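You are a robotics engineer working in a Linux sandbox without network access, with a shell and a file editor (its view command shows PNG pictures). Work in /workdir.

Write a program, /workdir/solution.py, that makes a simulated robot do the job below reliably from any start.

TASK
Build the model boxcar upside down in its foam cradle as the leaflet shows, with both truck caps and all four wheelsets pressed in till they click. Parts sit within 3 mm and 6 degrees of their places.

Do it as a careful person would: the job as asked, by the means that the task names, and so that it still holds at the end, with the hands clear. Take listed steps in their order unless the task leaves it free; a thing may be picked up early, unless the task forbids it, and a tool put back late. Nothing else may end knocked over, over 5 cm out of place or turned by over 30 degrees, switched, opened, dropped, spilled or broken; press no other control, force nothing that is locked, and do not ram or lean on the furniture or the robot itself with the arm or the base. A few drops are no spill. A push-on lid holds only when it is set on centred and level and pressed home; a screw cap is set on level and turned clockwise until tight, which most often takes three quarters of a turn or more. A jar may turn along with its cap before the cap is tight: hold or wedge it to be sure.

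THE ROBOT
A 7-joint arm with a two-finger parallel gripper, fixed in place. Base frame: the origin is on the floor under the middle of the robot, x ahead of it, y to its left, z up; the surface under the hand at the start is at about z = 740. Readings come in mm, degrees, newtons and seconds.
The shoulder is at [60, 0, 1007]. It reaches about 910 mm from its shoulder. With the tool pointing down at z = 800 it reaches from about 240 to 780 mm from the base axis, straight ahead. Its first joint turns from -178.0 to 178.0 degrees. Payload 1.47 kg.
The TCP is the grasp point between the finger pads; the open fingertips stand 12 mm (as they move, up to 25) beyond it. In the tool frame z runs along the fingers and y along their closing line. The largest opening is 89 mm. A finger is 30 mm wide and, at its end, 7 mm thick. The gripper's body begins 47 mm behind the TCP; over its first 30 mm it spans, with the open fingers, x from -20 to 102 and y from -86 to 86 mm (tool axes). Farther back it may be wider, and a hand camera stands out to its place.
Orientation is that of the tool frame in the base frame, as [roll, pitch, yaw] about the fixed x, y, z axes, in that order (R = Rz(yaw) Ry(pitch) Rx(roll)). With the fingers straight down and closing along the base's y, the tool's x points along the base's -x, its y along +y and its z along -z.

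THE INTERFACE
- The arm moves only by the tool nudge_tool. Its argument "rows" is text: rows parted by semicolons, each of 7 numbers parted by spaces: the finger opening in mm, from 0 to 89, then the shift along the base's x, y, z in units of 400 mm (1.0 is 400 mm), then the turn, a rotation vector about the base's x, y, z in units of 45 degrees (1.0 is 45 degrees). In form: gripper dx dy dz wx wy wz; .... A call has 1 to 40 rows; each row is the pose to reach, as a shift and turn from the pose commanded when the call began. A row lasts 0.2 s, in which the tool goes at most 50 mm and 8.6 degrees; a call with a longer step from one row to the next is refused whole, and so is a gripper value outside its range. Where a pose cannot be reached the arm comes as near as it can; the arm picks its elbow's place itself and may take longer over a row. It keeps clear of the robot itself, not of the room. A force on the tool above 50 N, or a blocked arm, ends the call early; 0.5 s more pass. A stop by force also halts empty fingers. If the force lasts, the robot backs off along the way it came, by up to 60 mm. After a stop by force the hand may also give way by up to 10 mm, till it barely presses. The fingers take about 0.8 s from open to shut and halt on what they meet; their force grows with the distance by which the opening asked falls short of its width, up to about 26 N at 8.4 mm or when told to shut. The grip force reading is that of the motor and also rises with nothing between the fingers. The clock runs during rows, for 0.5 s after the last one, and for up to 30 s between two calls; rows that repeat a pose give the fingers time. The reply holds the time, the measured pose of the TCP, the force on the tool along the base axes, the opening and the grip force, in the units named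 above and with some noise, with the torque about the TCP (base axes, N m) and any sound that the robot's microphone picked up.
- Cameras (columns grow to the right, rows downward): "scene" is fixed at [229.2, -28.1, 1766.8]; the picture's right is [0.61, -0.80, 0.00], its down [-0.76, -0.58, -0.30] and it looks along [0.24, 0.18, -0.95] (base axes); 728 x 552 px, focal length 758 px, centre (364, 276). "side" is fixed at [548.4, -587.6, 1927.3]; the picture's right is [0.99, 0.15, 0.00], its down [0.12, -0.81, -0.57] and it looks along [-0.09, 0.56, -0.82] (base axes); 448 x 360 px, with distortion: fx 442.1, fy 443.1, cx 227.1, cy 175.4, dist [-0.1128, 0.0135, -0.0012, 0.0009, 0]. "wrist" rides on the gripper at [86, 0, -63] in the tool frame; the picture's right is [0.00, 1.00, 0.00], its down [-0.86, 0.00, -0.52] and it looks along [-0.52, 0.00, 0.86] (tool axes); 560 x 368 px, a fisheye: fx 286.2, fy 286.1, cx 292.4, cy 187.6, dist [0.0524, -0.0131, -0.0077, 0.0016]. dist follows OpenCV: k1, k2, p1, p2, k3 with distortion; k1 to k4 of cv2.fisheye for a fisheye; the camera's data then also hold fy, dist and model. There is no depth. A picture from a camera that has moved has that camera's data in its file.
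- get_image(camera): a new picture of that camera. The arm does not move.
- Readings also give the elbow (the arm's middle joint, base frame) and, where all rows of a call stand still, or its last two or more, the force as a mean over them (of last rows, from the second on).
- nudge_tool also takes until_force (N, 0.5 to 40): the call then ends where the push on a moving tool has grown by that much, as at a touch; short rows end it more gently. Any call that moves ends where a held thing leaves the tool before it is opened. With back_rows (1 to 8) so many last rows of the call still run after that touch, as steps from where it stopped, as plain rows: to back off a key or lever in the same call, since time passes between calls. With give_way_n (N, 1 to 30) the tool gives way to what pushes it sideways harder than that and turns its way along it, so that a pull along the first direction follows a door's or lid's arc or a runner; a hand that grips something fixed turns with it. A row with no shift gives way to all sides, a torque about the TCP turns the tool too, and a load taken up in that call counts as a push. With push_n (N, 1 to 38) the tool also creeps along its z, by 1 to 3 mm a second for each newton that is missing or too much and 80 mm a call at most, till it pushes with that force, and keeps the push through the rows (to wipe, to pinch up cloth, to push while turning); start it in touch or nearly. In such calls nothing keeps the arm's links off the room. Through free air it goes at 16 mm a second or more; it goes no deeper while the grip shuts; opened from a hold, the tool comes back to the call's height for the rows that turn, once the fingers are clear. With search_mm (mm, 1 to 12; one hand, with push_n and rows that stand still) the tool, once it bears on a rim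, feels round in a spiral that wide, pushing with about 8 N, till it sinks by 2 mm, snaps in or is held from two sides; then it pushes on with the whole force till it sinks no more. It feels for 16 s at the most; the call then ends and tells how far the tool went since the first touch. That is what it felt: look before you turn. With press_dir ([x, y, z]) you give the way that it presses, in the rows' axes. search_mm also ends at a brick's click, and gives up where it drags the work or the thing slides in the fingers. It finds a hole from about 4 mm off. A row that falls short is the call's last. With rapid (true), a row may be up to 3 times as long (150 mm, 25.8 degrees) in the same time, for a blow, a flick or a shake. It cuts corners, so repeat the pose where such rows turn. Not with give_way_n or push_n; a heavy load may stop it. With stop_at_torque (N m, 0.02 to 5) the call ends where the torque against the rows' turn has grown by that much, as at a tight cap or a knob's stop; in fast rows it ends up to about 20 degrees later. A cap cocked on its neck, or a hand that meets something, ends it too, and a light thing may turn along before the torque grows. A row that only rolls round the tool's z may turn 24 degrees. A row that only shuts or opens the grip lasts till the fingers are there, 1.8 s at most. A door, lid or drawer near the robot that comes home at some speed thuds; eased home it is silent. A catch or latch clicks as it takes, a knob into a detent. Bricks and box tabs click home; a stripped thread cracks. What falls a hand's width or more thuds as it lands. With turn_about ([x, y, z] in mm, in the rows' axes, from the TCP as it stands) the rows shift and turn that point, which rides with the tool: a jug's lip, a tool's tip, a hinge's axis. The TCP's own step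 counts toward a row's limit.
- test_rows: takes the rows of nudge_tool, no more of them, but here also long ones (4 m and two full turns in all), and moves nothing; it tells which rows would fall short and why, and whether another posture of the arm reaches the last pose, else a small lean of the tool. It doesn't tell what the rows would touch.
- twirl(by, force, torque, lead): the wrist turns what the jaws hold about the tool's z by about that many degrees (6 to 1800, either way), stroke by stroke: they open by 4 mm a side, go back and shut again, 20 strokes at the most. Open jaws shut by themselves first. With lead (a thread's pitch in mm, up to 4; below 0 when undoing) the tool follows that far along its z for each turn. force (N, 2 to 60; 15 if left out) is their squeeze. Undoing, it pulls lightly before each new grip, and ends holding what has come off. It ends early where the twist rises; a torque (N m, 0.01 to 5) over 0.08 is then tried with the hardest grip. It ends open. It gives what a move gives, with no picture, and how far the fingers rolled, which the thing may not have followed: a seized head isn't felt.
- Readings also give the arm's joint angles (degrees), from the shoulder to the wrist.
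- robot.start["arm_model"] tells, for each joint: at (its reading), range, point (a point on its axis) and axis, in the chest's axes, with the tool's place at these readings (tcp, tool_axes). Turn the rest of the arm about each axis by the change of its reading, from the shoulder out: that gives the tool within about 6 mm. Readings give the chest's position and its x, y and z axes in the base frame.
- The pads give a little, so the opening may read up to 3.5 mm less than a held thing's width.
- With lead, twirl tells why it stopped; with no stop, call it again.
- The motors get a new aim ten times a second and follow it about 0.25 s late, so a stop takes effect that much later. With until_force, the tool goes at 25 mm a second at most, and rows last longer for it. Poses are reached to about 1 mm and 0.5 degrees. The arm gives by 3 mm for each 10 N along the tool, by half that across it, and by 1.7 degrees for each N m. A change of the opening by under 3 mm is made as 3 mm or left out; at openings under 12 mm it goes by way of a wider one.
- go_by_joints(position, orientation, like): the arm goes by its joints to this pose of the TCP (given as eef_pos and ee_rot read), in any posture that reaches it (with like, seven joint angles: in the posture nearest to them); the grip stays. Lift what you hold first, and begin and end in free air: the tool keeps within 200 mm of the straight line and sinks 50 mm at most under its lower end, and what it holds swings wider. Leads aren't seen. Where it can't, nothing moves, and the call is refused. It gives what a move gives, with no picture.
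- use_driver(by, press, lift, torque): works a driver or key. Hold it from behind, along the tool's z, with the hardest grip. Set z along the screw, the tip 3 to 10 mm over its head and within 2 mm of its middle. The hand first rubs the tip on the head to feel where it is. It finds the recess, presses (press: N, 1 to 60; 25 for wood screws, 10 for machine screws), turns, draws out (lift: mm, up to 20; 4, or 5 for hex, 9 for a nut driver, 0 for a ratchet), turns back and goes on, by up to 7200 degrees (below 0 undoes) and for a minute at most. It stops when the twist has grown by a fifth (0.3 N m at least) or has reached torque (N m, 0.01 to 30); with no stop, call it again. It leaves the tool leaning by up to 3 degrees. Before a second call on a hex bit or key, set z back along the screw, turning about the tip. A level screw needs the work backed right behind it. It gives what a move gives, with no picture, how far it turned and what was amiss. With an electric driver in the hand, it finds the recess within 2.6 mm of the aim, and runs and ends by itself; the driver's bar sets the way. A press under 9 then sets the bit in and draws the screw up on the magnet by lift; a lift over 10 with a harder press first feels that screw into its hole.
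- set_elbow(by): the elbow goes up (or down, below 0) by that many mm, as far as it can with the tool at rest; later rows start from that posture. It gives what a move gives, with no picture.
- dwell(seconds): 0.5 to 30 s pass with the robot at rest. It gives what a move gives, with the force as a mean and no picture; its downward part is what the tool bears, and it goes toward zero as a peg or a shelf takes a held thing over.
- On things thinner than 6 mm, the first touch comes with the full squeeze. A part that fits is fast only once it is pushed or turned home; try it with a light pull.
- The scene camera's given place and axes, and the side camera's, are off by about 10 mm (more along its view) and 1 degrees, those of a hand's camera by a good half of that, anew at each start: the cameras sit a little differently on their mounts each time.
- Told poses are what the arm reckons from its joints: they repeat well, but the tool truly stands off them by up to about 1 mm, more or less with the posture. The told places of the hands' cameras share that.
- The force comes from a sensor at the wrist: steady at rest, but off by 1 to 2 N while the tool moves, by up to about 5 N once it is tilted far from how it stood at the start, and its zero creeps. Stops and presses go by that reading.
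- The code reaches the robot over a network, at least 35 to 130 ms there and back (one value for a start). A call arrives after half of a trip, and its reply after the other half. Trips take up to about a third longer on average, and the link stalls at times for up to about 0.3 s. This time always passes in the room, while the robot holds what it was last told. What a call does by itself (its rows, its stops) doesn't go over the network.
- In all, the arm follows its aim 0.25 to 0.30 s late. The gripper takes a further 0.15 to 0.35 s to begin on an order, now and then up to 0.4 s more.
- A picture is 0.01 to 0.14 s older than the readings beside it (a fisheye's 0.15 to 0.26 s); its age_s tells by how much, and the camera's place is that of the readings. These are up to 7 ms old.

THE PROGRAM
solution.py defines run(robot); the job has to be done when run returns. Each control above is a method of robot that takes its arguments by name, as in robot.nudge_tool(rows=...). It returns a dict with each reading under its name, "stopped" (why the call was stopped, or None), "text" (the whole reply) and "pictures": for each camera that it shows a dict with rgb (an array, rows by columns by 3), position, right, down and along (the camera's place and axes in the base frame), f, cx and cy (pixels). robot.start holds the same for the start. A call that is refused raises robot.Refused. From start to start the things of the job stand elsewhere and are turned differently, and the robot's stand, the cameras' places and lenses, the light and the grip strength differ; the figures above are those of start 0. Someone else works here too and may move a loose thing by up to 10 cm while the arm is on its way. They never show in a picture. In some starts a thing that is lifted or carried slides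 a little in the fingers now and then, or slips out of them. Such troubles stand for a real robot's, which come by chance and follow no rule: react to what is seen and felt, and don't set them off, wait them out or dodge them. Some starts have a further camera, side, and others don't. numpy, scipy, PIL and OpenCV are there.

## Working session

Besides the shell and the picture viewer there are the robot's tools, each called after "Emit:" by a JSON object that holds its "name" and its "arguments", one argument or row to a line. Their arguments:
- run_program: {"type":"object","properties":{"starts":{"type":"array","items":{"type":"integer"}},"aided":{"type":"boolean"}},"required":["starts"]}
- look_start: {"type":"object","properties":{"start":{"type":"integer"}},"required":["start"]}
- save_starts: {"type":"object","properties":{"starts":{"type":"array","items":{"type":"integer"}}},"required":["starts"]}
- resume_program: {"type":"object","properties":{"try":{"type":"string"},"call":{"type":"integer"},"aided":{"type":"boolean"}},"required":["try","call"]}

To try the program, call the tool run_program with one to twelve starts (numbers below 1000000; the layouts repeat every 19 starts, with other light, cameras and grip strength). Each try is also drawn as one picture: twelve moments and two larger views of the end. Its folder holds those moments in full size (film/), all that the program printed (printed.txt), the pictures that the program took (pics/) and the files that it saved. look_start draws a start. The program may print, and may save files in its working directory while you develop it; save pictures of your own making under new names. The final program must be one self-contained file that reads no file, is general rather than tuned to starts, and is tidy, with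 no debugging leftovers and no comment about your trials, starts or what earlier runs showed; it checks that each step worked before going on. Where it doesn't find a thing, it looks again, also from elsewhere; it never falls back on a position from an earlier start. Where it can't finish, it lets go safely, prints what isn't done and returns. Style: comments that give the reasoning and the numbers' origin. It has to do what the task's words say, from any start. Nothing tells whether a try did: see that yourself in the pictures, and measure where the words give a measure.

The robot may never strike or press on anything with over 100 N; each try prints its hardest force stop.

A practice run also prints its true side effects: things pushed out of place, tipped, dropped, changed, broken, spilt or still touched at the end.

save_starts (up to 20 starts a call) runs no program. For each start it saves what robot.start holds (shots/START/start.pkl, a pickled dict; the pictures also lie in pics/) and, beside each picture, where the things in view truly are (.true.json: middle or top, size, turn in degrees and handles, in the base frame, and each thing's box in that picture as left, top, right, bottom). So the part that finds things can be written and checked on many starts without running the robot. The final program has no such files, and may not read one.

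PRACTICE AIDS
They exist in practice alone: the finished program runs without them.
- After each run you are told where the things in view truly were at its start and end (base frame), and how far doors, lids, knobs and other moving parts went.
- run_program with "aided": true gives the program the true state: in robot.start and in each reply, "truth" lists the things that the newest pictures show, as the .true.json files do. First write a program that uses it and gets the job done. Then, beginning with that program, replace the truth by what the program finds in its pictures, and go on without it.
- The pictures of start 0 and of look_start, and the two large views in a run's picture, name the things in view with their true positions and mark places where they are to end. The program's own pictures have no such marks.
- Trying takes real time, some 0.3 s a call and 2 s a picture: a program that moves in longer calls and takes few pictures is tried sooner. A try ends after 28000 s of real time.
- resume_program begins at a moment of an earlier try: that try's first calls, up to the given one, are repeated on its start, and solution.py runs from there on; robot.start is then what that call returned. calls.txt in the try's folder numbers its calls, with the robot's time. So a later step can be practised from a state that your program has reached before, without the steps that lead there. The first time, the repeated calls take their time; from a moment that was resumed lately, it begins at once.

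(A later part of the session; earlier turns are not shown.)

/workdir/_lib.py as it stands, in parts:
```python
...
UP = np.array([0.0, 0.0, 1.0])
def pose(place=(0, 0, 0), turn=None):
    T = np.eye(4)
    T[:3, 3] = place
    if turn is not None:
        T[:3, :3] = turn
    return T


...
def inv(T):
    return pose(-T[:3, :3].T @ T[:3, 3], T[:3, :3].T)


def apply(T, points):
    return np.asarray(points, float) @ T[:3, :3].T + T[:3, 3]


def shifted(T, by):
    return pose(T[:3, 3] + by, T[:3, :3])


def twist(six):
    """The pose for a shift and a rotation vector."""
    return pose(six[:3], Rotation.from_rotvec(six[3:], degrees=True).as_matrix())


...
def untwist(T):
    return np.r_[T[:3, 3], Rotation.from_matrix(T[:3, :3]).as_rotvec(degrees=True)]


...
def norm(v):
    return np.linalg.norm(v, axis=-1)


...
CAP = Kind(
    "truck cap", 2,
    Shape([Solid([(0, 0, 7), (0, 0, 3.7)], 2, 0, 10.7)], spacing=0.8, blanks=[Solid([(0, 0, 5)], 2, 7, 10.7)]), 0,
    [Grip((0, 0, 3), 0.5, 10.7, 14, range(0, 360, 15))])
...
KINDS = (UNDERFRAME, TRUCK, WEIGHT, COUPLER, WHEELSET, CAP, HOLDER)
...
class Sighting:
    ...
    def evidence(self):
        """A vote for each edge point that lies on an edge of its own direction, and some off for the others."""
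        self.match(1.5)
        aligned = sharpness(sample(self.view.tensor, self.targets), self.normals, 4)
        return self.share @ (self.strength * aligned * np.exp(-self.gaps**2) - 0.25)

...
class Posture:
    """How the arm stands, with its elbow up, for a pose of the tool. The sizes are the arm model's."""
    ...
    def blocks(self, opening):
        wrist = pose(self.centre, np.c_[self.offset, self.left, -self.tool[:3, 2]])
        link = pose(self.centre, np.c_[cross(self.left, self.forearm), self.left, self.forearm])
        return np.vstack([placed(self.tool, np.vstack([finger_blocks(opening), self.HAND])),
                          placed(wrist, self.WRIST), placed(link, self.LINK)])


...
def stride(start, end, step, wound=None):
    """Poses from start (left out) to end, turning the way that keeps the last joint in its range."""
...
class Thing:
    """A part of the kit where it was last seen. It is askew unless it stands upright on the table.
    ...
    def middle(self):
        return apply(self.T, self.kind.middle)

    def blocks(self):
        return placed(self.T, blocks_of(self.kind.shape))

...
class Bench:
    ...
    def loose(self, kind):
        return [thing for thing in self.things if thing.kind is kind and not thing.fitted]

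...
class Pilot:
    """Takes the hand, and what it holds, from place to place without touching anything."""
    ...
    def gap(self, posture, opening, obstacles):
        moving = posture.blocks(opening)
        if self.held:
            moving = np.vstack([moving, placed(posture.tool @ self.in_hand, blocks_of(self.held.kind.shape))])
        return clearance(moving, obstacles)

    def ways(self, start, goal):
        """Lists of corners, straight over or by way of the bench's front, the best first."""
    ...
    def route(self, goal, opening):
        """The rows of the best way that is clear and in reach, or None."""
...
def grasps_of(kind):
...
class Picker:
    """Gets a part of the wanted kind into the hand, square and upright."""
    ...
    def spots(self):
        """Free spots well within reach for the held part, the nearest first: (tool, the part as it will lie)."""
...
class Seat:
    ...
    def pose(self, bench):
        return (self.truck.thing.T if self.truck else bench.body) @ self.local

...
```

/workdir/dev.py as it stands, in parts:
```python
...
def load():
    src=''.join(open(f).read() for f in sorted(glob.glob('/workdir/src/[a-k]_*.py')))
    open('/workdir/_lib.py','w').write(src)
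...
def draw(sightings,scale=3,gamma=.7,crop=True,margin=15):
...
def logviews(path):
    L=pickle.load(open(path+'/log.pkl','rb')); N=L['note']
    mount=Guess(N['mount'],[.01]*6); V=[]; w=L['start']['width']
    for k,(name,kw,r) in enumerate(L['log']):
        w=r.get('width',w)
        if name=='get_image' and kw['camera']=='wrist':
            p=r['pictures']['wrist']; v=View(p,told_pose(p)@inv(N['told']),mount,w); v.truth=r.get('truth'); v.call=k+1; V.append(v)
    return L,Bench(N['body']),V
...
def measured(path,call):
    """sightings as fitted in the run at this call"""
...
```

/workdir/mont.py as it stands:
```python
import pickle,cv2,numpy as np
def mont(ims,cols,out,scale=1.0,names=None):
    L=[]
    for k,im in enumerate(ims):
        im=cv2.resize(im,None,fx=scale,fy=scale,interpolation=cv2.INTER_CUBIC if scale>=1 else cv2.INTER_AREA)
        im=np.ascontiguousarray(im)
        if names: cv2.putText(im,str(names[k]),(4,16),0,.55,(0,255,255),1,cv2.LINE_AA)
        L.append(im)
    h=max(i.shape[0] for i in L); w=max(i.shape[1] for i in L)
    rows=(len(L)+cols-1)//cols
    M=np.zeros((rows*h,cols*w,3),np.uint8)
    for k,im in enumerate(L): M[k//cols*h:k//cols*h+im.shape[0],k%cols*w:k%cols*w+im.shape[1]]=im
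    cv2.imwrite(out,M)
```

```bash
cd /workdir && cat src/i_grasp.py; tail -30 runs/036_start313/dev.txt
```

```text
# ---------------------------------------------------------------- choosing a grasp

HOVER = 45.0  # the last picture of a part is taken from this far back along the fingers


class Grasp:
    """A way to take a part that stands upright: the tool's pose in the part's frame, with the jaws shut on it.

    The tilt, about the closing line, gains reach and keeps the wrist from walls. The slide runs
    along the pads. With a skew, the pads meet the part at an angle. A part is fitted only from a
    square and upright grasp; the others serve to bring it to where there is room for that.
    """

    def __init__(self, kind, grip, turn, tilt, slide, skew):
        self.kind, self.grip, self.width, self.skew = kind, grip, grip.width, skew
        self.dev = (grip.width, turn, tilt, slide, skew)
        axes, tip_to_tcp = downward(turn + skew) @ spin("y", tilt), flat(z=-tip_length(grip.width))
        first = grip is kind.grips[0]
        self.rolls = first and kind is WHEELSET  # a tilt about the axle leaves the hold as it is
        self.fits = first and not skew and abs(slide) < 10 and (self.rolls or not tilt)
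        if self.rolls:
            in_tips = flat(slide, 0, -grip.point[2]) @ tip_to_tcp
            self.in_part = pose(turn=axes) @ in_tips
            self.in_hand = inv(pose(turn=downward(turn)) @ in_tips)
            self.depth = grip.top - grip.point[2]
        else:
            # The lower corner of a tilted fingertip, 15 mm from its middle, has to stay off the floor.
            t = np.radians(tilt)
            height = max(grip.point[2], grip.floor + 15 * abs(np.sin(t)))
            self.in_part = flat(*grip.point[:2], height, turn + skew) @ flat(slide, yaw=-turn - skew)
            self.in_part = self.in_part @ pose(turn=axes) @ tip_to_tcp
            self.in_hand = inv(self.in_part) @ flat(yaw=turn * (kind is CAP))  # x runs along the pads
            self.depth = grip.top - height + slide * np.tan(t) if abs(slide) < 15 * np.cos(t) - 1.5 else 0
        self.thin = self.depth < 4.5 and grip.floor < 1 and not self.rolls
        # The pads' edges meet skewed faces sooner.
        s = np.radians(abs(skew))
        self.span = (grip.width + 30 * np.sin(s)) / np.cos(s)
        self.cost = (abs(tilt) * (0.3 if self.rolls else 1) + slide**2 / 6 + 2 * abs(skew)
                     + (0 if self.fits else 100 + 8 * max(0, 5 - self.depth)))

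    def __str__(self): return 'w%g turn %d tilt %d slide %d skew %d' % self.dev

    def passes(self):
        """Whether the fingers get past the rest of the part."""
        fingers = placed(self.in_part, finger_blocks(self.span + 6))
        return self.rolls or not self.skew or clearance(fingers, blocks_of(self.kind.shape)) > 1

    def suits(self, tool, obstacles):
        return self.passes

    def tool(self, T):
        """The tool's pose for a part at T. Only a grip on both wheels follows a wheelset's lean."""
        if not self.rolls:
            T = flat(*apply(T, self.grip.point * [1, 1, 0]), yaw_of(T)) @ flat(*self.grip.point * [-1, -1, 0])
        return T @ self.in_part

    def releases(self):
        """Ways to set the part down at the origin: the tool's pose, and the part's once it is let go."""
        lying = flat(*-self.kind.middle[:2], -self.kind.low[2])
        yield lying @ self.in_part, lying


@functools.lru_cache(None)
def grasps_of(kind):
    tilts, skews = (0, 12, -12, 24, -24, 34, 43, 50), (0,) if kind is CAP else (0, 15, -15, 30, -30, 45, -45)
    ways = list(itertools.product(tilts, (0, 5, -5, 9, -9, 12, -12), skews))
    options = [Grasp(kind, grip, turn, *how) for grip in kind.grips for turn in grip.turns
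               for how in (ways[:1] if grip.exact else ways)]
    # Beyond 30 degrees of skew, only a thin wall is sure to swing in line with the pads.
    sound = [grasp for grasp in options if grasp.depth > 2.4 and (abs(grasp.skew) < 45 or grasp.width < 10)]
    return sorted(sound, key=lambda grasp: grasp.cost)


def extent(blocks, directions):
    """How far the blocks reach along each of the directions."""
    along = directions @ np.swapaxes(blocks, 1, 2)
    return (along[..., 0] + abs(along[..., 1:]).sum(-1)).max(0)


class Pinch:
    """A way to take a part that lies askew, so as to set it down more nearly upright. It serves as a grasp."""

    fits = thin = False
    # The hand may let go with any of these tilts and rolls.
    TILTS, ROLLS = np.meshgrid(np.arange(-63.0, 71, 7), np.arange(-42.0, 43, 7))
    AXES = downward(0) @ spin("xy", np.c_[ROLLS.ravel(), TILTS.ravel()])

    def __init__(self, kind, in_part, width, cost):
        self.kind, self.in_part, self.in_hand, self.width, self.span = kind, in_part, inv(in_part), width, width
        downs = -self.AXES[:, 2]
        self.rests = kind.rest(downs @ self.in_hand[:3, :3])
        # The lowest point of the part, of the opened fingers or of the hand comes down to the table.
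        self.heights = np.max([(downs @ apply(self.in_hand, kind.shape.corners).T).max(1),
                               extent(finger_blocks(round(width) + 12), downs) + 1, extent(Posture.HAND, downs) + 8], axis=0)
        falls = self.heights - downs @ apply(self.in_hand, kind.hull[0])
        falls -= (self.rests @ (kind.shape.corners - kind.hull[0]).T).max(1)
        leans = np.degrees(np.arccos(np.clip((-self.rests @ kind.rolls[:, :3, 2].T).max(1), -1, 1)))
        # A way counts as its worst neighbour does, since the part's pose is known to a few degrees only.
        leans = cv2.dilate(leans.reshape(self.TILTS.shape), np.ones((3, 3)))
        self.costs = (1.5 * leans + 0.4 * abs(self.TILTS) + 0.6 * abs(self.ROLLS)).ravel() + 1.5 * falls
        self.cost = cost + self.costs.min()

    def __str__(self): return 'pinch w%.0f %s cost %.0f rel %.0f' % (self.width, self.dev, self.cost, self.costs.min())

    def suits(self, tool, obstacles):
        """Whether the jaws shut on nothing but the part."""
        return clearance(placed(tool, finger_blocks(round(self.width))), obstacles) > -0.5

    def tool(self, T):
        return T @ self.in_part

    def releases(self):
        for k in np.argsort(self.costs)[[0, 1, 3, 7, 15, 31, 63, 127]]:
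            tool = pose(self.heights[k] * UP, self.AXES[k])
            held = tool @ self.in_hand
            corners = apply(held, self.kind.shape.corners)
            fallen = tipping(held[:3, :3] @ self.rests[k], -UP, corners[corners[:, 2].argmin()]) @ held
            middle = apply(fallen, self.kind.middle) * [1, 1, 0]
            yield shifted(tool, -middle), shifted(fallen, -middle - apply(fallen, self.kind.shape.corners)[:, 2].min() * UP)


def bite(points, centre):
    """For a part's points as seen from the fingertips: (width, its middle, cost) of the hold, or None.

    The width has to be the same with the pads 1.5 mm off, and they have to bear on opposite patches.
    """
    inner, outer = (points[(abs(points[:, 0]) < 15 + slack) & (points[:, 2] < slack)] for slack in (-1.5, 1.5))
    if len(inner) < 8 or np.ptp(outer[:, 1]) > min(np.ptp(inner[:, 1]) + 0.5, 75) or outer[:, 2].min() < -55:
        return None
    across = inner[:, 1]
    patches = inner[across < across.min() + 0.3, ::2], inner[across > across.max() - 0.3, ::2]
    low, high = np.maximum(*(patch.min(0) for patch in patches)), np.minimum(*(patch.max(0) for patch in patches))
    if (high - low).min() < -0.5 or norm(high - low) < 0.8:
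        return None
    cost = 3 * max(0, 8 - norm(high - low)) + 4 * max(0, 5 + low[1]) + 0.3 * norm((low + high) / 2 - centre[::2])
    return np.ptp(across), (across.min() + across.max()) / 2, cost


def pinches(thing, level):
    """The pinches across each of a part's axes that is within 40 degrees of level, the best first."""
    kind, T, options = thing.kind, thing.T, []
    lines = T[:3, :3].T
    if kind in (CAP, WHEELSET):
        axis = lines[2 if kind is CAP else 1]
        lines = [axis, *Rotation.from_rotvec(np.outer(range(0, 180, 30), axis), degrees=True).apply(unit(cross(axis, UP + 1e-3)))]
    for line, way, tilt in itertools.product(lines, SIDES, (0, 18, -18, 33, -33, 48, 62)):
        if abs(line[2]) > np.sin(np.radians(40)):
            continue
        along = unit(line * line[2] - UP)
        axes = np.c_[cross(way * line, along), way * line, along] @ spin("y", tilt)
        points, centre = apply(T, kind.skin) @ axes, apply(T, kind.hull[0]) @ axes
        low, high = points.min(0), points.max(0)
        for x in np.arange(low[0] - 10, high[0] + 10, max(3, (high - low)[0] / 20)):
            strip = points[abs(points[:, 0] - x) < 17]
            for z in strip[:, 2].min() + np.array([3.5, 5, 7, 10, 14, 20]):
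                hold = bite(strip - (x, 0, z), centre - (x, 0, z))
                if hold:
                    width, y, cost = hold
                    tips = pose(axes @ (x, y, z), axes)
                    if tips[2, 3] - abs(axes[2, :2]) @ (15, width / 2 + 13) > level + 0.3:
                        cost += 0.4 * abs(tilt) + 40 * abs(line[2])
                        options.append(Pinch(kind, inv(T) @ tips @ flat(z=-tip_length(width)), width, cost))
                        options[-1].dev = 'tilt %d incline %.0f' % (tilt, np.degrees(np.arcsin(line[2])))
    return sorted(options, key=lambda pinch: pinch.cost)


def room_for(tool, opening, obstacles):
    """The least gap around the hand on its way in and up, or -inf where the arm can't do that."""
    way = [tool @ flat(z=-back) for back in (0, HOVER / 2, HOVER)] + [shifted(tool, 30 * UP)]
    moving = []
    for posture in map(Posture, way):
        if opening > 89 or not posture.sound or abs(posture.wind) > 168:
            return -np.inf
        moving.append(posture.blocks(opening))
    return clearance(np.vstack(moving), obstacles)


def ranked_grasps(thing, bench, wound=0.0, dearest=np.inf, without=()):
    """The few best grasps that have room, as (cost, grasp, opening). The last joint should be near wound."""
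    obstacles, options = bench.blocks(without=[thing, *without]), []
    for grasp in pinches(thing, bench.level) if thing.askew else grasps_of(thing.kind):
        if grasp.cost > (options[3][0] if len(options) > 3 else dearest):
            break
        tool = grasp.tool(thing.T)
        for play in (12, 6):
            room = room_for(tool, grasp.span + play, obstacles)
            if room > 0.5 and grasp.suits(tool, obstacles):
                wind = Posture(tool).wind
                cost = (grasp.cost + 8 * max(0, 3.3 - room) + 12 - play
                        + 0.02 * abs(wind - wound) + 2 * max(0, abs(wind) - 145)
                        + 40 * sum(norm(untwist(inv(balk) @ tool)) < 25 for balk in bench.balks))
                options = sorted(options + [(cost, grasp, grasp.span + play)], key=lambda option: option[0])
            if not -5 < room < 3:
                break
    return options[:4]


def drags(thing, bench):
    """Ways to pull a part to open ground with the shut fingertips on its top: (tool, shift), the best first."""
    kind, obstacles = thing.kind, bench.blocks(without=[thing])
    beside, pulls = obstacles[1:], []  # all but the table
    snug = min(1.0, clearance(thing.blocks(), beside) - 0.5)
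    for heading, length in itertools.product(range(0, 360, 15), (30, 50, 75)):
        shift = length * spin("z", heading)[:, 0]
        way = [Thing(kind, shifted(thing.T, t * shift)) for t in np.linspace(0.1, 1, 10)]
        gap = least((clearance(there.blocks(), beside, 70) for there in way), snug)
        if gap is not None and bench.over_table(way[-1].middle(), 25):
            reach = norm((way[-1].middle() - SHOULDER)[:2])
            pulls.append((clearance(way[-1].blocks(), beside, 70) - 0.3 * length - max(0, reach - 620), shift))
    tops = [middle + t * max(halves[:2], key=norm) + halves[2] for middle, *halves in blocks_of(kind.shape)
            for t in (0, -0.7, 0.7) if (middle + halves[2])[2] > kind.high[2] - 0.1]
    if thing.askew:
        tops = [kind.skin[apply(thing.T, kind.skin)[:, 2].argmax()]]
    # The fingertips bear with their middle, near one end, or tilted and with their lower edge.
    for holds in (((0, 0), (12, 14), (-12, -14)), ((0, 12), (0, -12)), ((24, 14), (34, 14), (48, 14))):
        for _, shift in sorted(pulls, key=lambda pull: -pull[0])[:12]:
            for (tilt, slide), top, heading in itertools.product(holds, tops, range(0, 360, 20)):
                tool = pose(apply(thing.T, top), downward(heading) @ spin("y", tilt)) @ flat(slide, 0, -tip_length(0))
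                if least((room_for(shifted(tool, t * shift), 0, obstacles) for t in (0, 1, 0.5)), 2):
                    yield tool, shift
                    break


190 off [ 0.74 -0.13 14.95 -0.17 -0.05 -0.22]
192 sunk truck frame at the left end 0.35
198 check truck frame at the left end slack [ 0.85 -0.2  -0.13 -0.06] body 0.90 truck [] [ 0.08 -0.09  0.56 -0.08 -0.54  0.4 ] 0.79
202 approach truck frame w48 turn 180 tilt 0 slide 0 skew 0 moved [ 0.6  -0.34  0.37  0.    0.   -0.01] agree 0.88 True
205 down False -0.02
206 shut 0.0 48
212 search truck frame [380.3  -27.89] [0.83]
222 examine truck frame [311.  30.   8.] -> [310.  30.   9.] flat 0 [0.6, 0.6] 0.9
226 approach truck frame w48 turn 0 tilt 0 slide 0 skew 0 moved [-0.3  -0.06 -0.36 -0.   -0.    0.11] agree 0.87 True
229 down False -0.28
230 shut 48.0 48
235 measure slack [ 0.66  0.29  0.07 -0.03] body 0.88 truck [] hand [-0.27  0.28  0.28 -0.15 -0.5   0.13] 0.83
235 off [-0.12 -0.75 27.17 -0.02 -0.51  0.27]
238 measure slack [0.8  0.21 0.11 0.05] body 0.84 truck [] hand [-0.38  0.27  0.27 -0.11 -0.3   0.12] 0.88
238 off [-0.24  0.14 14.63 -0.01  0.16 -0.32]
239 sunk truck frame at the right end 0.32
245 check truck frame at the right end slack [ 0.97  0.26 -0.04 -0.01] body 0.91 truck [] [ 0.31  0.29  0.3   0.15 -0.29 -0.23] 0.88
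250 approach truck cap w14 turn 195 tilt 0 slide 0 skew 0 moved [ 0.39  0.13 -0.    0.   -0.   -1.88] agree 0.85 True
253 down False -0.64
254 shut 13.9 14
260 measure slack [ 0.92 -0.27 -0.01 -0.05] body 0.85 truck [(0.3, 0.87)] hand [-0.62  0.26 -0.27 -0.01  0.03  0.  ] 0.83
260 off [-0.19  0.5  21.55 -0.07  0.09  0.11]
263 measure slack [ 0.91 -0.33  0.13 -0.03] body 0.92 truck [(0.2, 0.8)] hand [-0.61  0.61 -0.07 -0.07  0.07  0.  ] 0.88
263 off [-0.31  0.33  9.69 -0.04  0.1   0.08]
264 sunk truck cap at the left end 1.39
270 check truck cap at the left end slack [ 1.   -0.27 -0.02 -0.04] body 0.84 truck [(0.3, 0.77)] [ 0.13  0.32  1.11 -0.07  0.27  0.  ] 0.96
276 press truck cap at the left end 1.9 9.5 ['snap'] 0.5
282 approach truck cap w14 turn 15 tilt -12 slide 0 skew 0 moved [-0.23 -0.46  0.   -0.    0.   -3.1 ] agree 0.9 True
285 down False -0.09
286 shut 13.9 14
```

```bash
cd /workdir && cat > t_313.py <<'E'
from dev import *
import _lib
_lib.dbg=lambda *a:None
L,b,V=logviews('runs/036_start313'); N=L['note']; b.leaflet=N['leaflet']
K={k.name:k for k in KINDS}
c,th=N['states'][-1]
b.things=[Thing(K[n],T,s,f) for n,T,s,f in th]
for t in b.things: print(t.kind.name,apply(inv(b.frame),t.middle()),t.fitted)
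for k,(n,kw,r) in enumerate(L['log'][276:],277):
    if 'eef_pos' in r: print(k,n,apply(inv(b.frame),r['eef_pos']),r['ee_rot'],r['stopped'],r['joint angles'][6])
class A: pass
r=L['log'][286][2]
a=A(); a.aim=a.tool=pose(r['eef_pos'],Rotation.from_euler('xyz',r['ee_rot'],degrees=True).as_matrix()); a.wound=r['joint angles'][6]; a.width=13.9; a.can_follow=lambda rows:True
p=Pilot(a,b); pk=Picker(p)
cap=min(b.loose(CAP),key=lambda t:norm(t.middle()-a.aim[:3,3])); g=[g for g in grasps_of(CAP) if g.dev==(14,15,-12,0,0)][0]
p.held=cap; p.in_hand=g.in_hand; pk.grasp=g
import time; t=time.time()
sp=list(itertools.islice(pk.spots(),18)); print(len(sp),time.time()-t)
obs=b.blocks(without=[cap])
print('first',p.gap(Posture(a.aim),13.9,obs),Posture(a.aim).sound,Posture(a.aim).wind)
for tool,there in sp:
    print(apply(inv(b.frame),tool[:3,3]),round(Posture(tool).wind),p.gap(Posture(shifted(tool,10*UP)),13.9,obs),p.route(shifted(tool,10*UP),13.9) is not None)
goal=shifted(sp[0][0],10*UP)
for corners in p.ways(a.aim,goal)[:14]:
    out=[]
    for x,y in zip([a.aim]+corners,corners):
        if np.allclose(x,y,atol=1e-3): continue
        out.append((int(norm(untwist(inv(x)@y)[3:])),round(min(p.gap(Posture(T),13.9,obs) for T in stride(x,y,10)),1)))
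    print(out)
E
python t_313.py
```

```text
steel weight [-0.24  0.08 68.5 ] True
underframe [ 0.2   0.18 70.5 ] True
coupler [-99.12  -0.21  72.7 ] True
coupler [99.05  0.29 72.7 ] True
truck frame [-79.91   0.    79.  ] True
truck frame [80.31  0.29 79.  ] True
wheelset holder [171.05 -90.61   3.5 ] False
wheelset [280.48 155.31  10.5 ] False
wheelset [ 311.45 -170.03   10.5 ] False
wheelset [206.01  -5.99  10.5 ] False
wheelset [ 92.38 -95.88  10.72] False
truck cap [-387.91    2.59    5.35] False
truck cap [-80.13  -0.32  81.35] True
277 nudge_tool [-79.87  -0.48 138.06] [-179.8, 0.1, 135.0] None -87.1
279 nudge_tool [-347.43  -23.43   72.96] [179.8, 11.8, -26.8] None 90.7
280 nudge_tool [-373.68    7.17   72.66] [179.8, 11.8, -26.8] None 93.1
281 nudge_tool [-373.61    7.1    72.66] [179.8, 11.8, -26.8] None 93.1
283 nudge_tool [-374.25    7.03   72.36] [179.7, 11.8, -26.8] None 93.2
284 nudge_tool [-377.85    5.54   54.06] [179.7, 11.8, -26.8] None 93.2
285 nudge_tool [-383.23    4.26   28.16] [179.7, 11.8, -26.8] None 93.3
286 nudge_tool [-383.23    4.26   28.26] [179.7, 11.8, -26.8] None 93.3
287 nudge_tool [-383.3     4.48   59.06] [179.7, 11.8, -26.8] None 93.9
288 nudge_tool [-383.3     4.62   28.36] [179.7, 11.8, -26.8] stopped in row 9: the force on the tool changed by as much as was asked; the commanded pose now lies on the row's line, as far along as the tool got 93.3
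289 nudge_tool [-383.3     4.62   28.36] [179.7, 11.8, -26.8] None 93.3
291 nudge_tool [-54.62 -21.47 251.76] [179.9, -20.0, -26.8] None 88.8
292 nudge_tool [-54.76 -21.47 251.56] [179.9, -20.0, -26.8] None 88.8
6 0.30452823638916016
first 4.360847544920489 True 89.15050756949043
[-325.03    2.64   28.23] 81 12.999996340293418 False
[-325.03  -57.36   28.23] 81 12.99999634029339 False
[-294.88   59.94   28.23] 108 5.409528731091115 False
[-325.03    2.64   28.23] 81 12.999996340293418 False
[-325.03  -57.36   28.23] 81 12.99999634029339 False
[-294.88   59.94   28.23] 108 5.409528731091115 False
[(0, np.float64(1.9)), (0, np.float64(11.6)), (0, np.float64(13.0))]
[(0, np.float64(-1.6)), (0, np.float64(8.1)), (0, np.float64(13.0))]
[(0, np.float64(1.9)), (11, np.float64(3.0)), (0, np.float64(18.5)), (12, 25.0), (0, np.float64(13.0))]
[(0, np.float64(-5.5)), (0, np.float64(4.2)), (0, np.float64(13.0))]
[(0, np.float64(1.9)), (11, np.float64(7.2)), (12, 25.0), (0, np.float64(13.0))]
[(0, np.float64(1.9)), (0, np.float64(9.6)), (11, 25.0), (12, 25.0), (0, 25.0), (0, np.float64(13.0))]
[(0, np.float64(1.9)), (11, np.float64(7.2)), (12, 25.0), (0, np.float64(13.0))]
[(0, np.float64(1.9)), (0, np.float64(9.6)), (11, 25.0), (12, 25.0), (0, np.float64(13.0))]
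[(0, np.float64(1.9)), (11, np.float64(7.2)), (12, 25.0), (0, np.float64(13.0))]
[(0, np.float64(1.9)), (11, np.float64(7.2)), (12, 25.0), (0, 25.0), (0, np.float64(13.0))]
[(0, np.float64(-1.6)), (11, np.float64(0.1)), (0, np.float64(18.5)), (12, 25.0), (0, np.float64(13.0))]
[(0, np.float64(1.9)), (11, np.float64(6.4)), (12, 25.0), (0, np.float64(13.0))]
[(0, np.float64(1.9)), (0, np.float64(8.4)), (11, 25.0), (12, 25.0), (0, 25.0), (0, np.float64(13.0))]
[(0, np.float64(1.9)), (11, np.float64(6.4)), (12, 25.0), (0, np.float64(13.0))]
```

```bash
cd /workdir && grep -n "truck cap" runs/036_start315/dev.txt | head -20; awk '$1>=262 && $1<=330' runs/036_start315/dev.txt; cat t_miss.py
```

```text
84:248 approach truck cap w14 turn 210 tilt 0 slide 0 skew 0 moved [-0.27  0.56  0.    0.   -0.    1.05] agree 0.71 True
91:261 sunk truck cap at the left end 0.82
92:267 check truck cap at the left end slack [ 0.71 -0.02 -0.26 -0.09] body 0.91 truck [(-0.4, 0.86)] [-0.06  0.36  1.42  0.06  0.18 -0.  ] 0.93
93:274 press truck cap at the left end 1.8 11.0 ['snap'] 0.5
94:279 approach truck cap w14 turn 30 tilt 0 slide 0 skew 0 moved [-0.65  0.42  0.    0.    0.   -5.81] agree 0.83 True
105:298 sunk truck cap at the right end 3.87
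114:312 sunk truck cap at the right end 3.55
116:319 check truck cap at the right end slack [1.   0.84 0.14 0.01] body 0.91 truck [(2.2, 0.41)] [ 0.04 -0.25 -0.42  0.17 -0.04  0.  ] 0.3
117:323 press truck cap at the right end -3.7 None [] -3.7
118:327 give up truck cap at the right end
119:337 examine truck cap [80.  0. 81.] -> [84. 76. 32.] askew 76 [0.09, -0.22] 0.42
120:340 search truck cap [80.34 -0.04] []
121:343 search truck cap [ 59.79 -43.76] []
122:346 search truck cap [59.82 46.12] []
123:349 search truck cap [267.8   68.17] []
124:353 search truck cap [ 179.81 -134.33] []
125:356 search truck cap [415.75   4.04] []
126:359 search truck cap [433.74 -59.84] []
127:362 search truck cap [ 464.59 -118.85] []
128:371 examine truck cap [-79.  -1.  89.] -> [-81.  21.  80.] askew 100 [0.0, -0.35] 0.63
267 check truck cap at the left end slack [ 0.71 -0.02 -0.26 -0.09] body 0.91 truck [(-0.4, 0.86)] [-0.06  0.36  1.42  0.06  0.18 -0.  ] 0.93
274 press truck cap at the left end 1.8 11.0 ['snap'] 0.5
279 approach truck cap w14 turn 30 tilt 0 slide 0 skew 0 moved [-0.65  0.42  0.    0.    0.   -5.81] agree 0.83 True
282 down False -0.84
283 shut 14.0 14
288 measure slack [ 0.09  0.27  0.25 -0.13] body 0.67 truck [(0.3, 0.57)] hand [-0.18  0.68  0.06 -0.11  0.03 -0.  ] 0.81
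288 off [ 1.6  -0.7  21.93  0.14  0.21  0.24]
291 measure slack [ 0.73 -0.2   0.18 -0.  ] body 0.76 truck [(0.3, 0.58)] hand [-0.09  0.6   0.28 -0.11  0.03  0.  ] 0.82
291 off [-1.02  0.37 10.51  0.17 -0.16 -0.13]
294 measure slack [ 1.47  0.12  0.13 -0.03] body 0.88 truck [(1.4, 0.72)] hand [-0.1   0.71  0.29 -0.07  0.04  0.  ] 0.81
294 off [-0.89  0.18  9.1   0.14 -0.12 -0.14]
297 measure slack [ 0.76  0.06  0.17 -0.04] body 0.82 truck [(1.4, 0.58)] hand [-0.05  0.62  0.31 -0.08  0.04 -0.  ] 0.8
297 off [ 0.46 -0.01 10.67  0.14 -0.15 -0.11]
298 sunk truck cap at the right end 3.87
301 measure slack [ 1.22  0.11  0.18 -0.09] body 0.84 truck [(2.2, 0.63)] hand [-0.13  0.69  0.28 -0.08  0.03 -0.  ] 0.83
301 off [ 0.01 -0.07 12.64  0.16 -0.13 -0.06]
304 measure slack [ 0.75 -0.01  0.13 -0.01] body 0.82 truck [(2.2, 0.6)] hand [-0.12  0.62  0.3  -0.05  0.02 -0.  ] 0.8
304 off [ 0.56  0.23 10.58 -0.37 -0.04 -0.13]
307 measure slack [-0.24 -0.04  0.21 -0.04] body 0.62 truck [(2.2, 0.51)] hand [-0.12  0.74  0.26 -0.09  0.04 -0.  ] 0.79
307 off [ 0.68  0.54 10.4   0.29  0.36 -0.11]
310 measure slack [ 0.28  0.1   0.18 -0.06] body 0.65 truck [(2.2, 0.56)] hand [-0.07  0.59  0.27 -0.04  0.07  0.  ] 0.85
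310 off [-0.76  0.25  9.94 -0.34  0.03 -0.09]
312 sunk truck cap at the right end 3.55
313 search -1.95
319 check truck cap at the right end slack [1.   0.84 0.14 0.01] body 0.91 truck [(2.2, 0.41)] [ 0.04 -0.25 -0.42  0.17 -0.04  0.  ] 0.3
323 press truck cap at the right end -3.7 None [] -3.7
327 give up truck cap at the right end
from dev import *
for run in sorted(sum((glob.glob('runs/%s*'%p) for p in sys.argv[1:]),[])):
    L=pickle.load(open(run+'/log.pkl','rb')); 
    if 'body' not in L['note']: continue
    F=L['note']['body']; lines=open(run+'/dev.txt').read().splitlines(); seq=[]; last=None
    for l in lines:
        w=l.split()
        if w[1]=='measure': hand=np.array(re.search(r'hand \[(.*)\]',l).group(1).split(),float); slack=np.array(re.search(r'slack \[(.*?)\]',l).group(1).split(),float)
        if w[1]=='off': off=np.array(re.search(r'\[(.*)\]',l).group(1).split(),float); c0=int(w[0])
        if w[1] in('sunk','search') and not 'search' in w[1:2] or (w[1]=='search' and len(w)==3):
            c=int(w[0]); R=[L['log'][k-1][2] for k in (c0-1,c)]
            T0,T1=[pose(r['eef_pos'],Rotation.from_euler('xyz',r['ee_rot'],degrees=True).as_matrix()) for r in R]
            drift=untwist(inv(T0)@T1); s=float(w[-1])
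            seq.append((s,'%s %s %s off %s drift %s left %s hand %s'%(c,' '.join(w[2:4])[:10] if w[1]=='sunk' else 'search',s,off[[0,1,5]].round(1),drift[:2].round(1),(off[:2]-drift[:2]).round(1),hand[[0,1,2,4,5]].round(1))))
    for k,(s,t) in enumerate(seq):
        if s>4 or k and seq[k-1][0]>4: print(run[14:],t)
```

```bash
cd /workdir && cat src/j_survey.py; ls runs | tail -40 | tr '\n' ' '; du -sh runs; df -h . | tail -1
```

```text
# ---------------------------------------------------------------- getting to know the bench

TABLE_HEIGHT = 740.0  # as told; the body is then touched to get its true height


def first_glance(pictures):
    """The body's rough pose from the pictures of cameras that have not been calibrated."""
    views = [View(picture, told_pose(picture), Guess(np.eye(4), np.ones(6))) for picture in pictures]
    body, _ = red_oblong(views, TABLE_HEIGHT + BODY_HEIGHT)
    # Its edges give the heading to a degree, but the arm may hide them from one camera or another.
    fitted = (body_in(view, body) for view in views)
    return next((flat(*body[:3, 3], yaw_of(T)) for T in fitted if T is not None), body)


def locate_body(arm):
    """Finds the body, and with it the true mount of the hand's camera: (pilot, views, body in each)."""
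    body = first_glance(arm.robot.start["pictures"].values())
    pilot, views, found = Pilot(arm, Bench(body)), [], []
    bench = pilot.bench
    pilot.leave_shelving()
    # Views from opposite sides tell an offset of the camera from an offset of the body.
    for distance, turn in ((260, 90), (190, 0), (190, 180), (260, 0), (260, 180)):
        view = pilot.look_at(bench.body[:3, 3], distance, yaw_of(bench.body) + turn)
        seen = body_in(view, bench.body) if view else None
        if seen is not None:
            if not found:
                bench.set_body(flat(*seen[:2, 3], bench.body[2, 3], yaw_of(seen)))
            found.append((view, inv(view.camera()) @ seen))
        if len(found) == 3:
            break
    else:
        raise Trouble("the boxcar's body was not found")
    bench.set_body(calibrate(found, arm.mount, bench.body)[0])
    above = bench.body @ pose((0, 0, tip_length(0) + 12), downward(180))
    if not (pilot.travel(above, 0) and arm.feel(-22 * UP, TOUCH)):
        raise Trouble("the body could not be touched")
    touched = flat(*bench.body[:2, 3], arm.tool[2, 3] - tip_length(0), yaw_of(bench.body))
    arm.rise(30)
    arm.jaws(89)
    bench.set_body(calibrate(found, arm.mount, touched)[0])
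    return pilot, found


def survey(pilot, found):
    """Looks over the whole table. The far views of the body also fix its heading better."""
    bench, views = pilot.bench, []
    # Six views from 270 mm cover the table; the first and the last take in the leaflet's corners.
    for x, y in ((-290, 80), (-280, -110), (-90, -120), (110, -120), (310, -110), (320, 80)):
        views.append(pilot.look_at(apply(bench.frame, (x, y, 0)), 270))
    views = [view for view in views if view]
    found = found + [(view, inv(view.camera()) @ bench.body) for view in views]
    bench.set_body(calibrate(found, pilot.arm.mount, bench.body)[0])
    views = [view for view, _ in found]
    for x, y, distance in ((-250, 40, 330), (250, 40, 330), (-200, 20, 230), (200, 20, 230)):
        leaflet, sure = find_leaflet(views, bench)
        if sure:
            break
        view = pilot.look_at(apply(bench.frame, (x, y, 0)), distance)
        views += [view] if view else []
    bench.leaflet = leaflet
    for view in views[3:]:
        notice(view, bench)


def sweep(pilot, near, distance):
    """Pictures of the table where it is marked as unseen, from near this point outwards."""
    bench = pilot.bench
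    free = ~hidden(bench.cells + UP, bench.frame[:3, 3] + 1e5 * UP, bench.fixed_blocks())
    point = near
    for _ in range(14):
        bench.unseen[norm(bench.cells - point) < 40] = 0
        view = pilot.look_at(point, distance)
        if view:
            yield view
        unseen = cv2.GaussianBlur(bench.unseen * free, (0, 0), 3) * bench.unseen * free
        if unseen.max() < 0.05:
            return
        point = bench.cells.reshape(-1, 3)[(unseen * np.exp(-norm(bench.cells - near) / 80)).argmax()]


def search(pilot, kind, near, fallen):
    """Looks near a point, then everywhere again from other heights, till it has found one more such part.

    A part that has fallen may lie any way up, so what has its colour is examined from several sides.
    """
    bench, known = pilot.bench, pilot.bench.loose(kind)
    near = near * [1, 1, 0] + bench.level * UP
    bench.unseen[norm(bench.cells - near) < 170] = 1
    leads, tried = [], []
    for distance, examinations in ((250, 2 * fallen), (230, 4), (180, 3)):
        for view in sweep(pilot, near, distance):
            plan = notice(view, bench)
            new = [thing for thing in bench.loose(kind) if thing not in known and thing.score > 0.45]
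            dbg('search', kind.name, apply(inv(bench.frame), view.camera()[:3, 3])[:2], [round(t.score, 2) for t in new])
            if new:
                return True
            # Most parts come to rest within some 120 mm of where they fell.
            leads += [(strength / (1 + (norm((point - near)[:2]) / 150) ** 2), point)
                      for strength, point in hints(kind, plan, bench) if strength > 0.2]
        for _ in range(examinations):
            leads = [(strength, point) for strength, point in leads if all(norm(point - other) > 35 for other in tried)]
            if leads:
                tried.append(max(leads, key=lambda lead: lead[0])[1])
                if examine(pilot, kind, tried[-1]):
                    return True
        bench.unseen[:] = 1
    return False

027_start217 031_start217 031_start223 031_start231 031_start257 031_start259 031_start261 031_start266 031_start269 031_start270 031_start274 031_start279 031_start280 032_start217 033_start217 033_start300 033_start301 033_start302 033_start303 033_start304 033_start305 033_start306 033_start307 033_start308 033_start309 033_start310 034_start304 035_start304 036_start301 036_start304 036_start311 036_start312 036_start313 036_start314 036_start315 036_start316 036_start317 036_start318 036_start320 036_start322 9.2G	runs
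/dev/vda        252G   12G   70G  15% /
```

```bash
cd /workdir && cat > t_slack.py <<'E'
from dev import *
L=pickle.load(open('runs/036_start315/log.pkl','rb'))
ims=[]
for call in (307,294):
    S=measured(L,call); ims.append(draw(S,3,crop=False)[150:900,400:1350])
cv2.imwrite('v/a.png',np.hstack(ims))
for call in (288,291,294,297,301,304,307,310):
    S=measured(L,call); v=S[0].view; s0=untwist(v.slack.T); out=[]
    for x in np.arange(-1,3.1,.33):
        s=s0.copy(); s[0]=x; v.slack.T=twist(s)
        out.append(sum(q.evidence() for q in S if not q.held))
    print(call,s0[0].round(2),np.round(out))
E
python t_slack.py
```

```text
288 0.09 [110. 125. 131. 136. 144. 156. 160. 176. 196. 231. 243. 222. 187.]
291 0.73 [ 73.  74.  75.  79.  92. 119. 139. 143. 153. 169. 173. 154. 138.]
294 1.47 [ 64.  71.  87.  91.  92. 109. 136. 172. 181. 189. 184. 171. 153.]
297 0.76 [ 76.  84.  88. 101. 107. 126. 146. 162. 168. 168. 165. 144. 127.]
301 1.22 [ 66.  75.  82.  92. 100. 109. 142. 174. 191. 188. 174. 149. 146.]
304 0.75 [ 73.  79.  87. 100. 108. 132. 149. 153. 151. 159. 152. 125. 120.]
307 -0.24 [ 69.  71.  79.  79.  81.  87. 110. 138. 168. 193. 194. 173. 154.]
310 0.28 [ 74.  74.  79.  92.  99. 111. 136. 156. 164. 182. 187. 168. 149.]
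```

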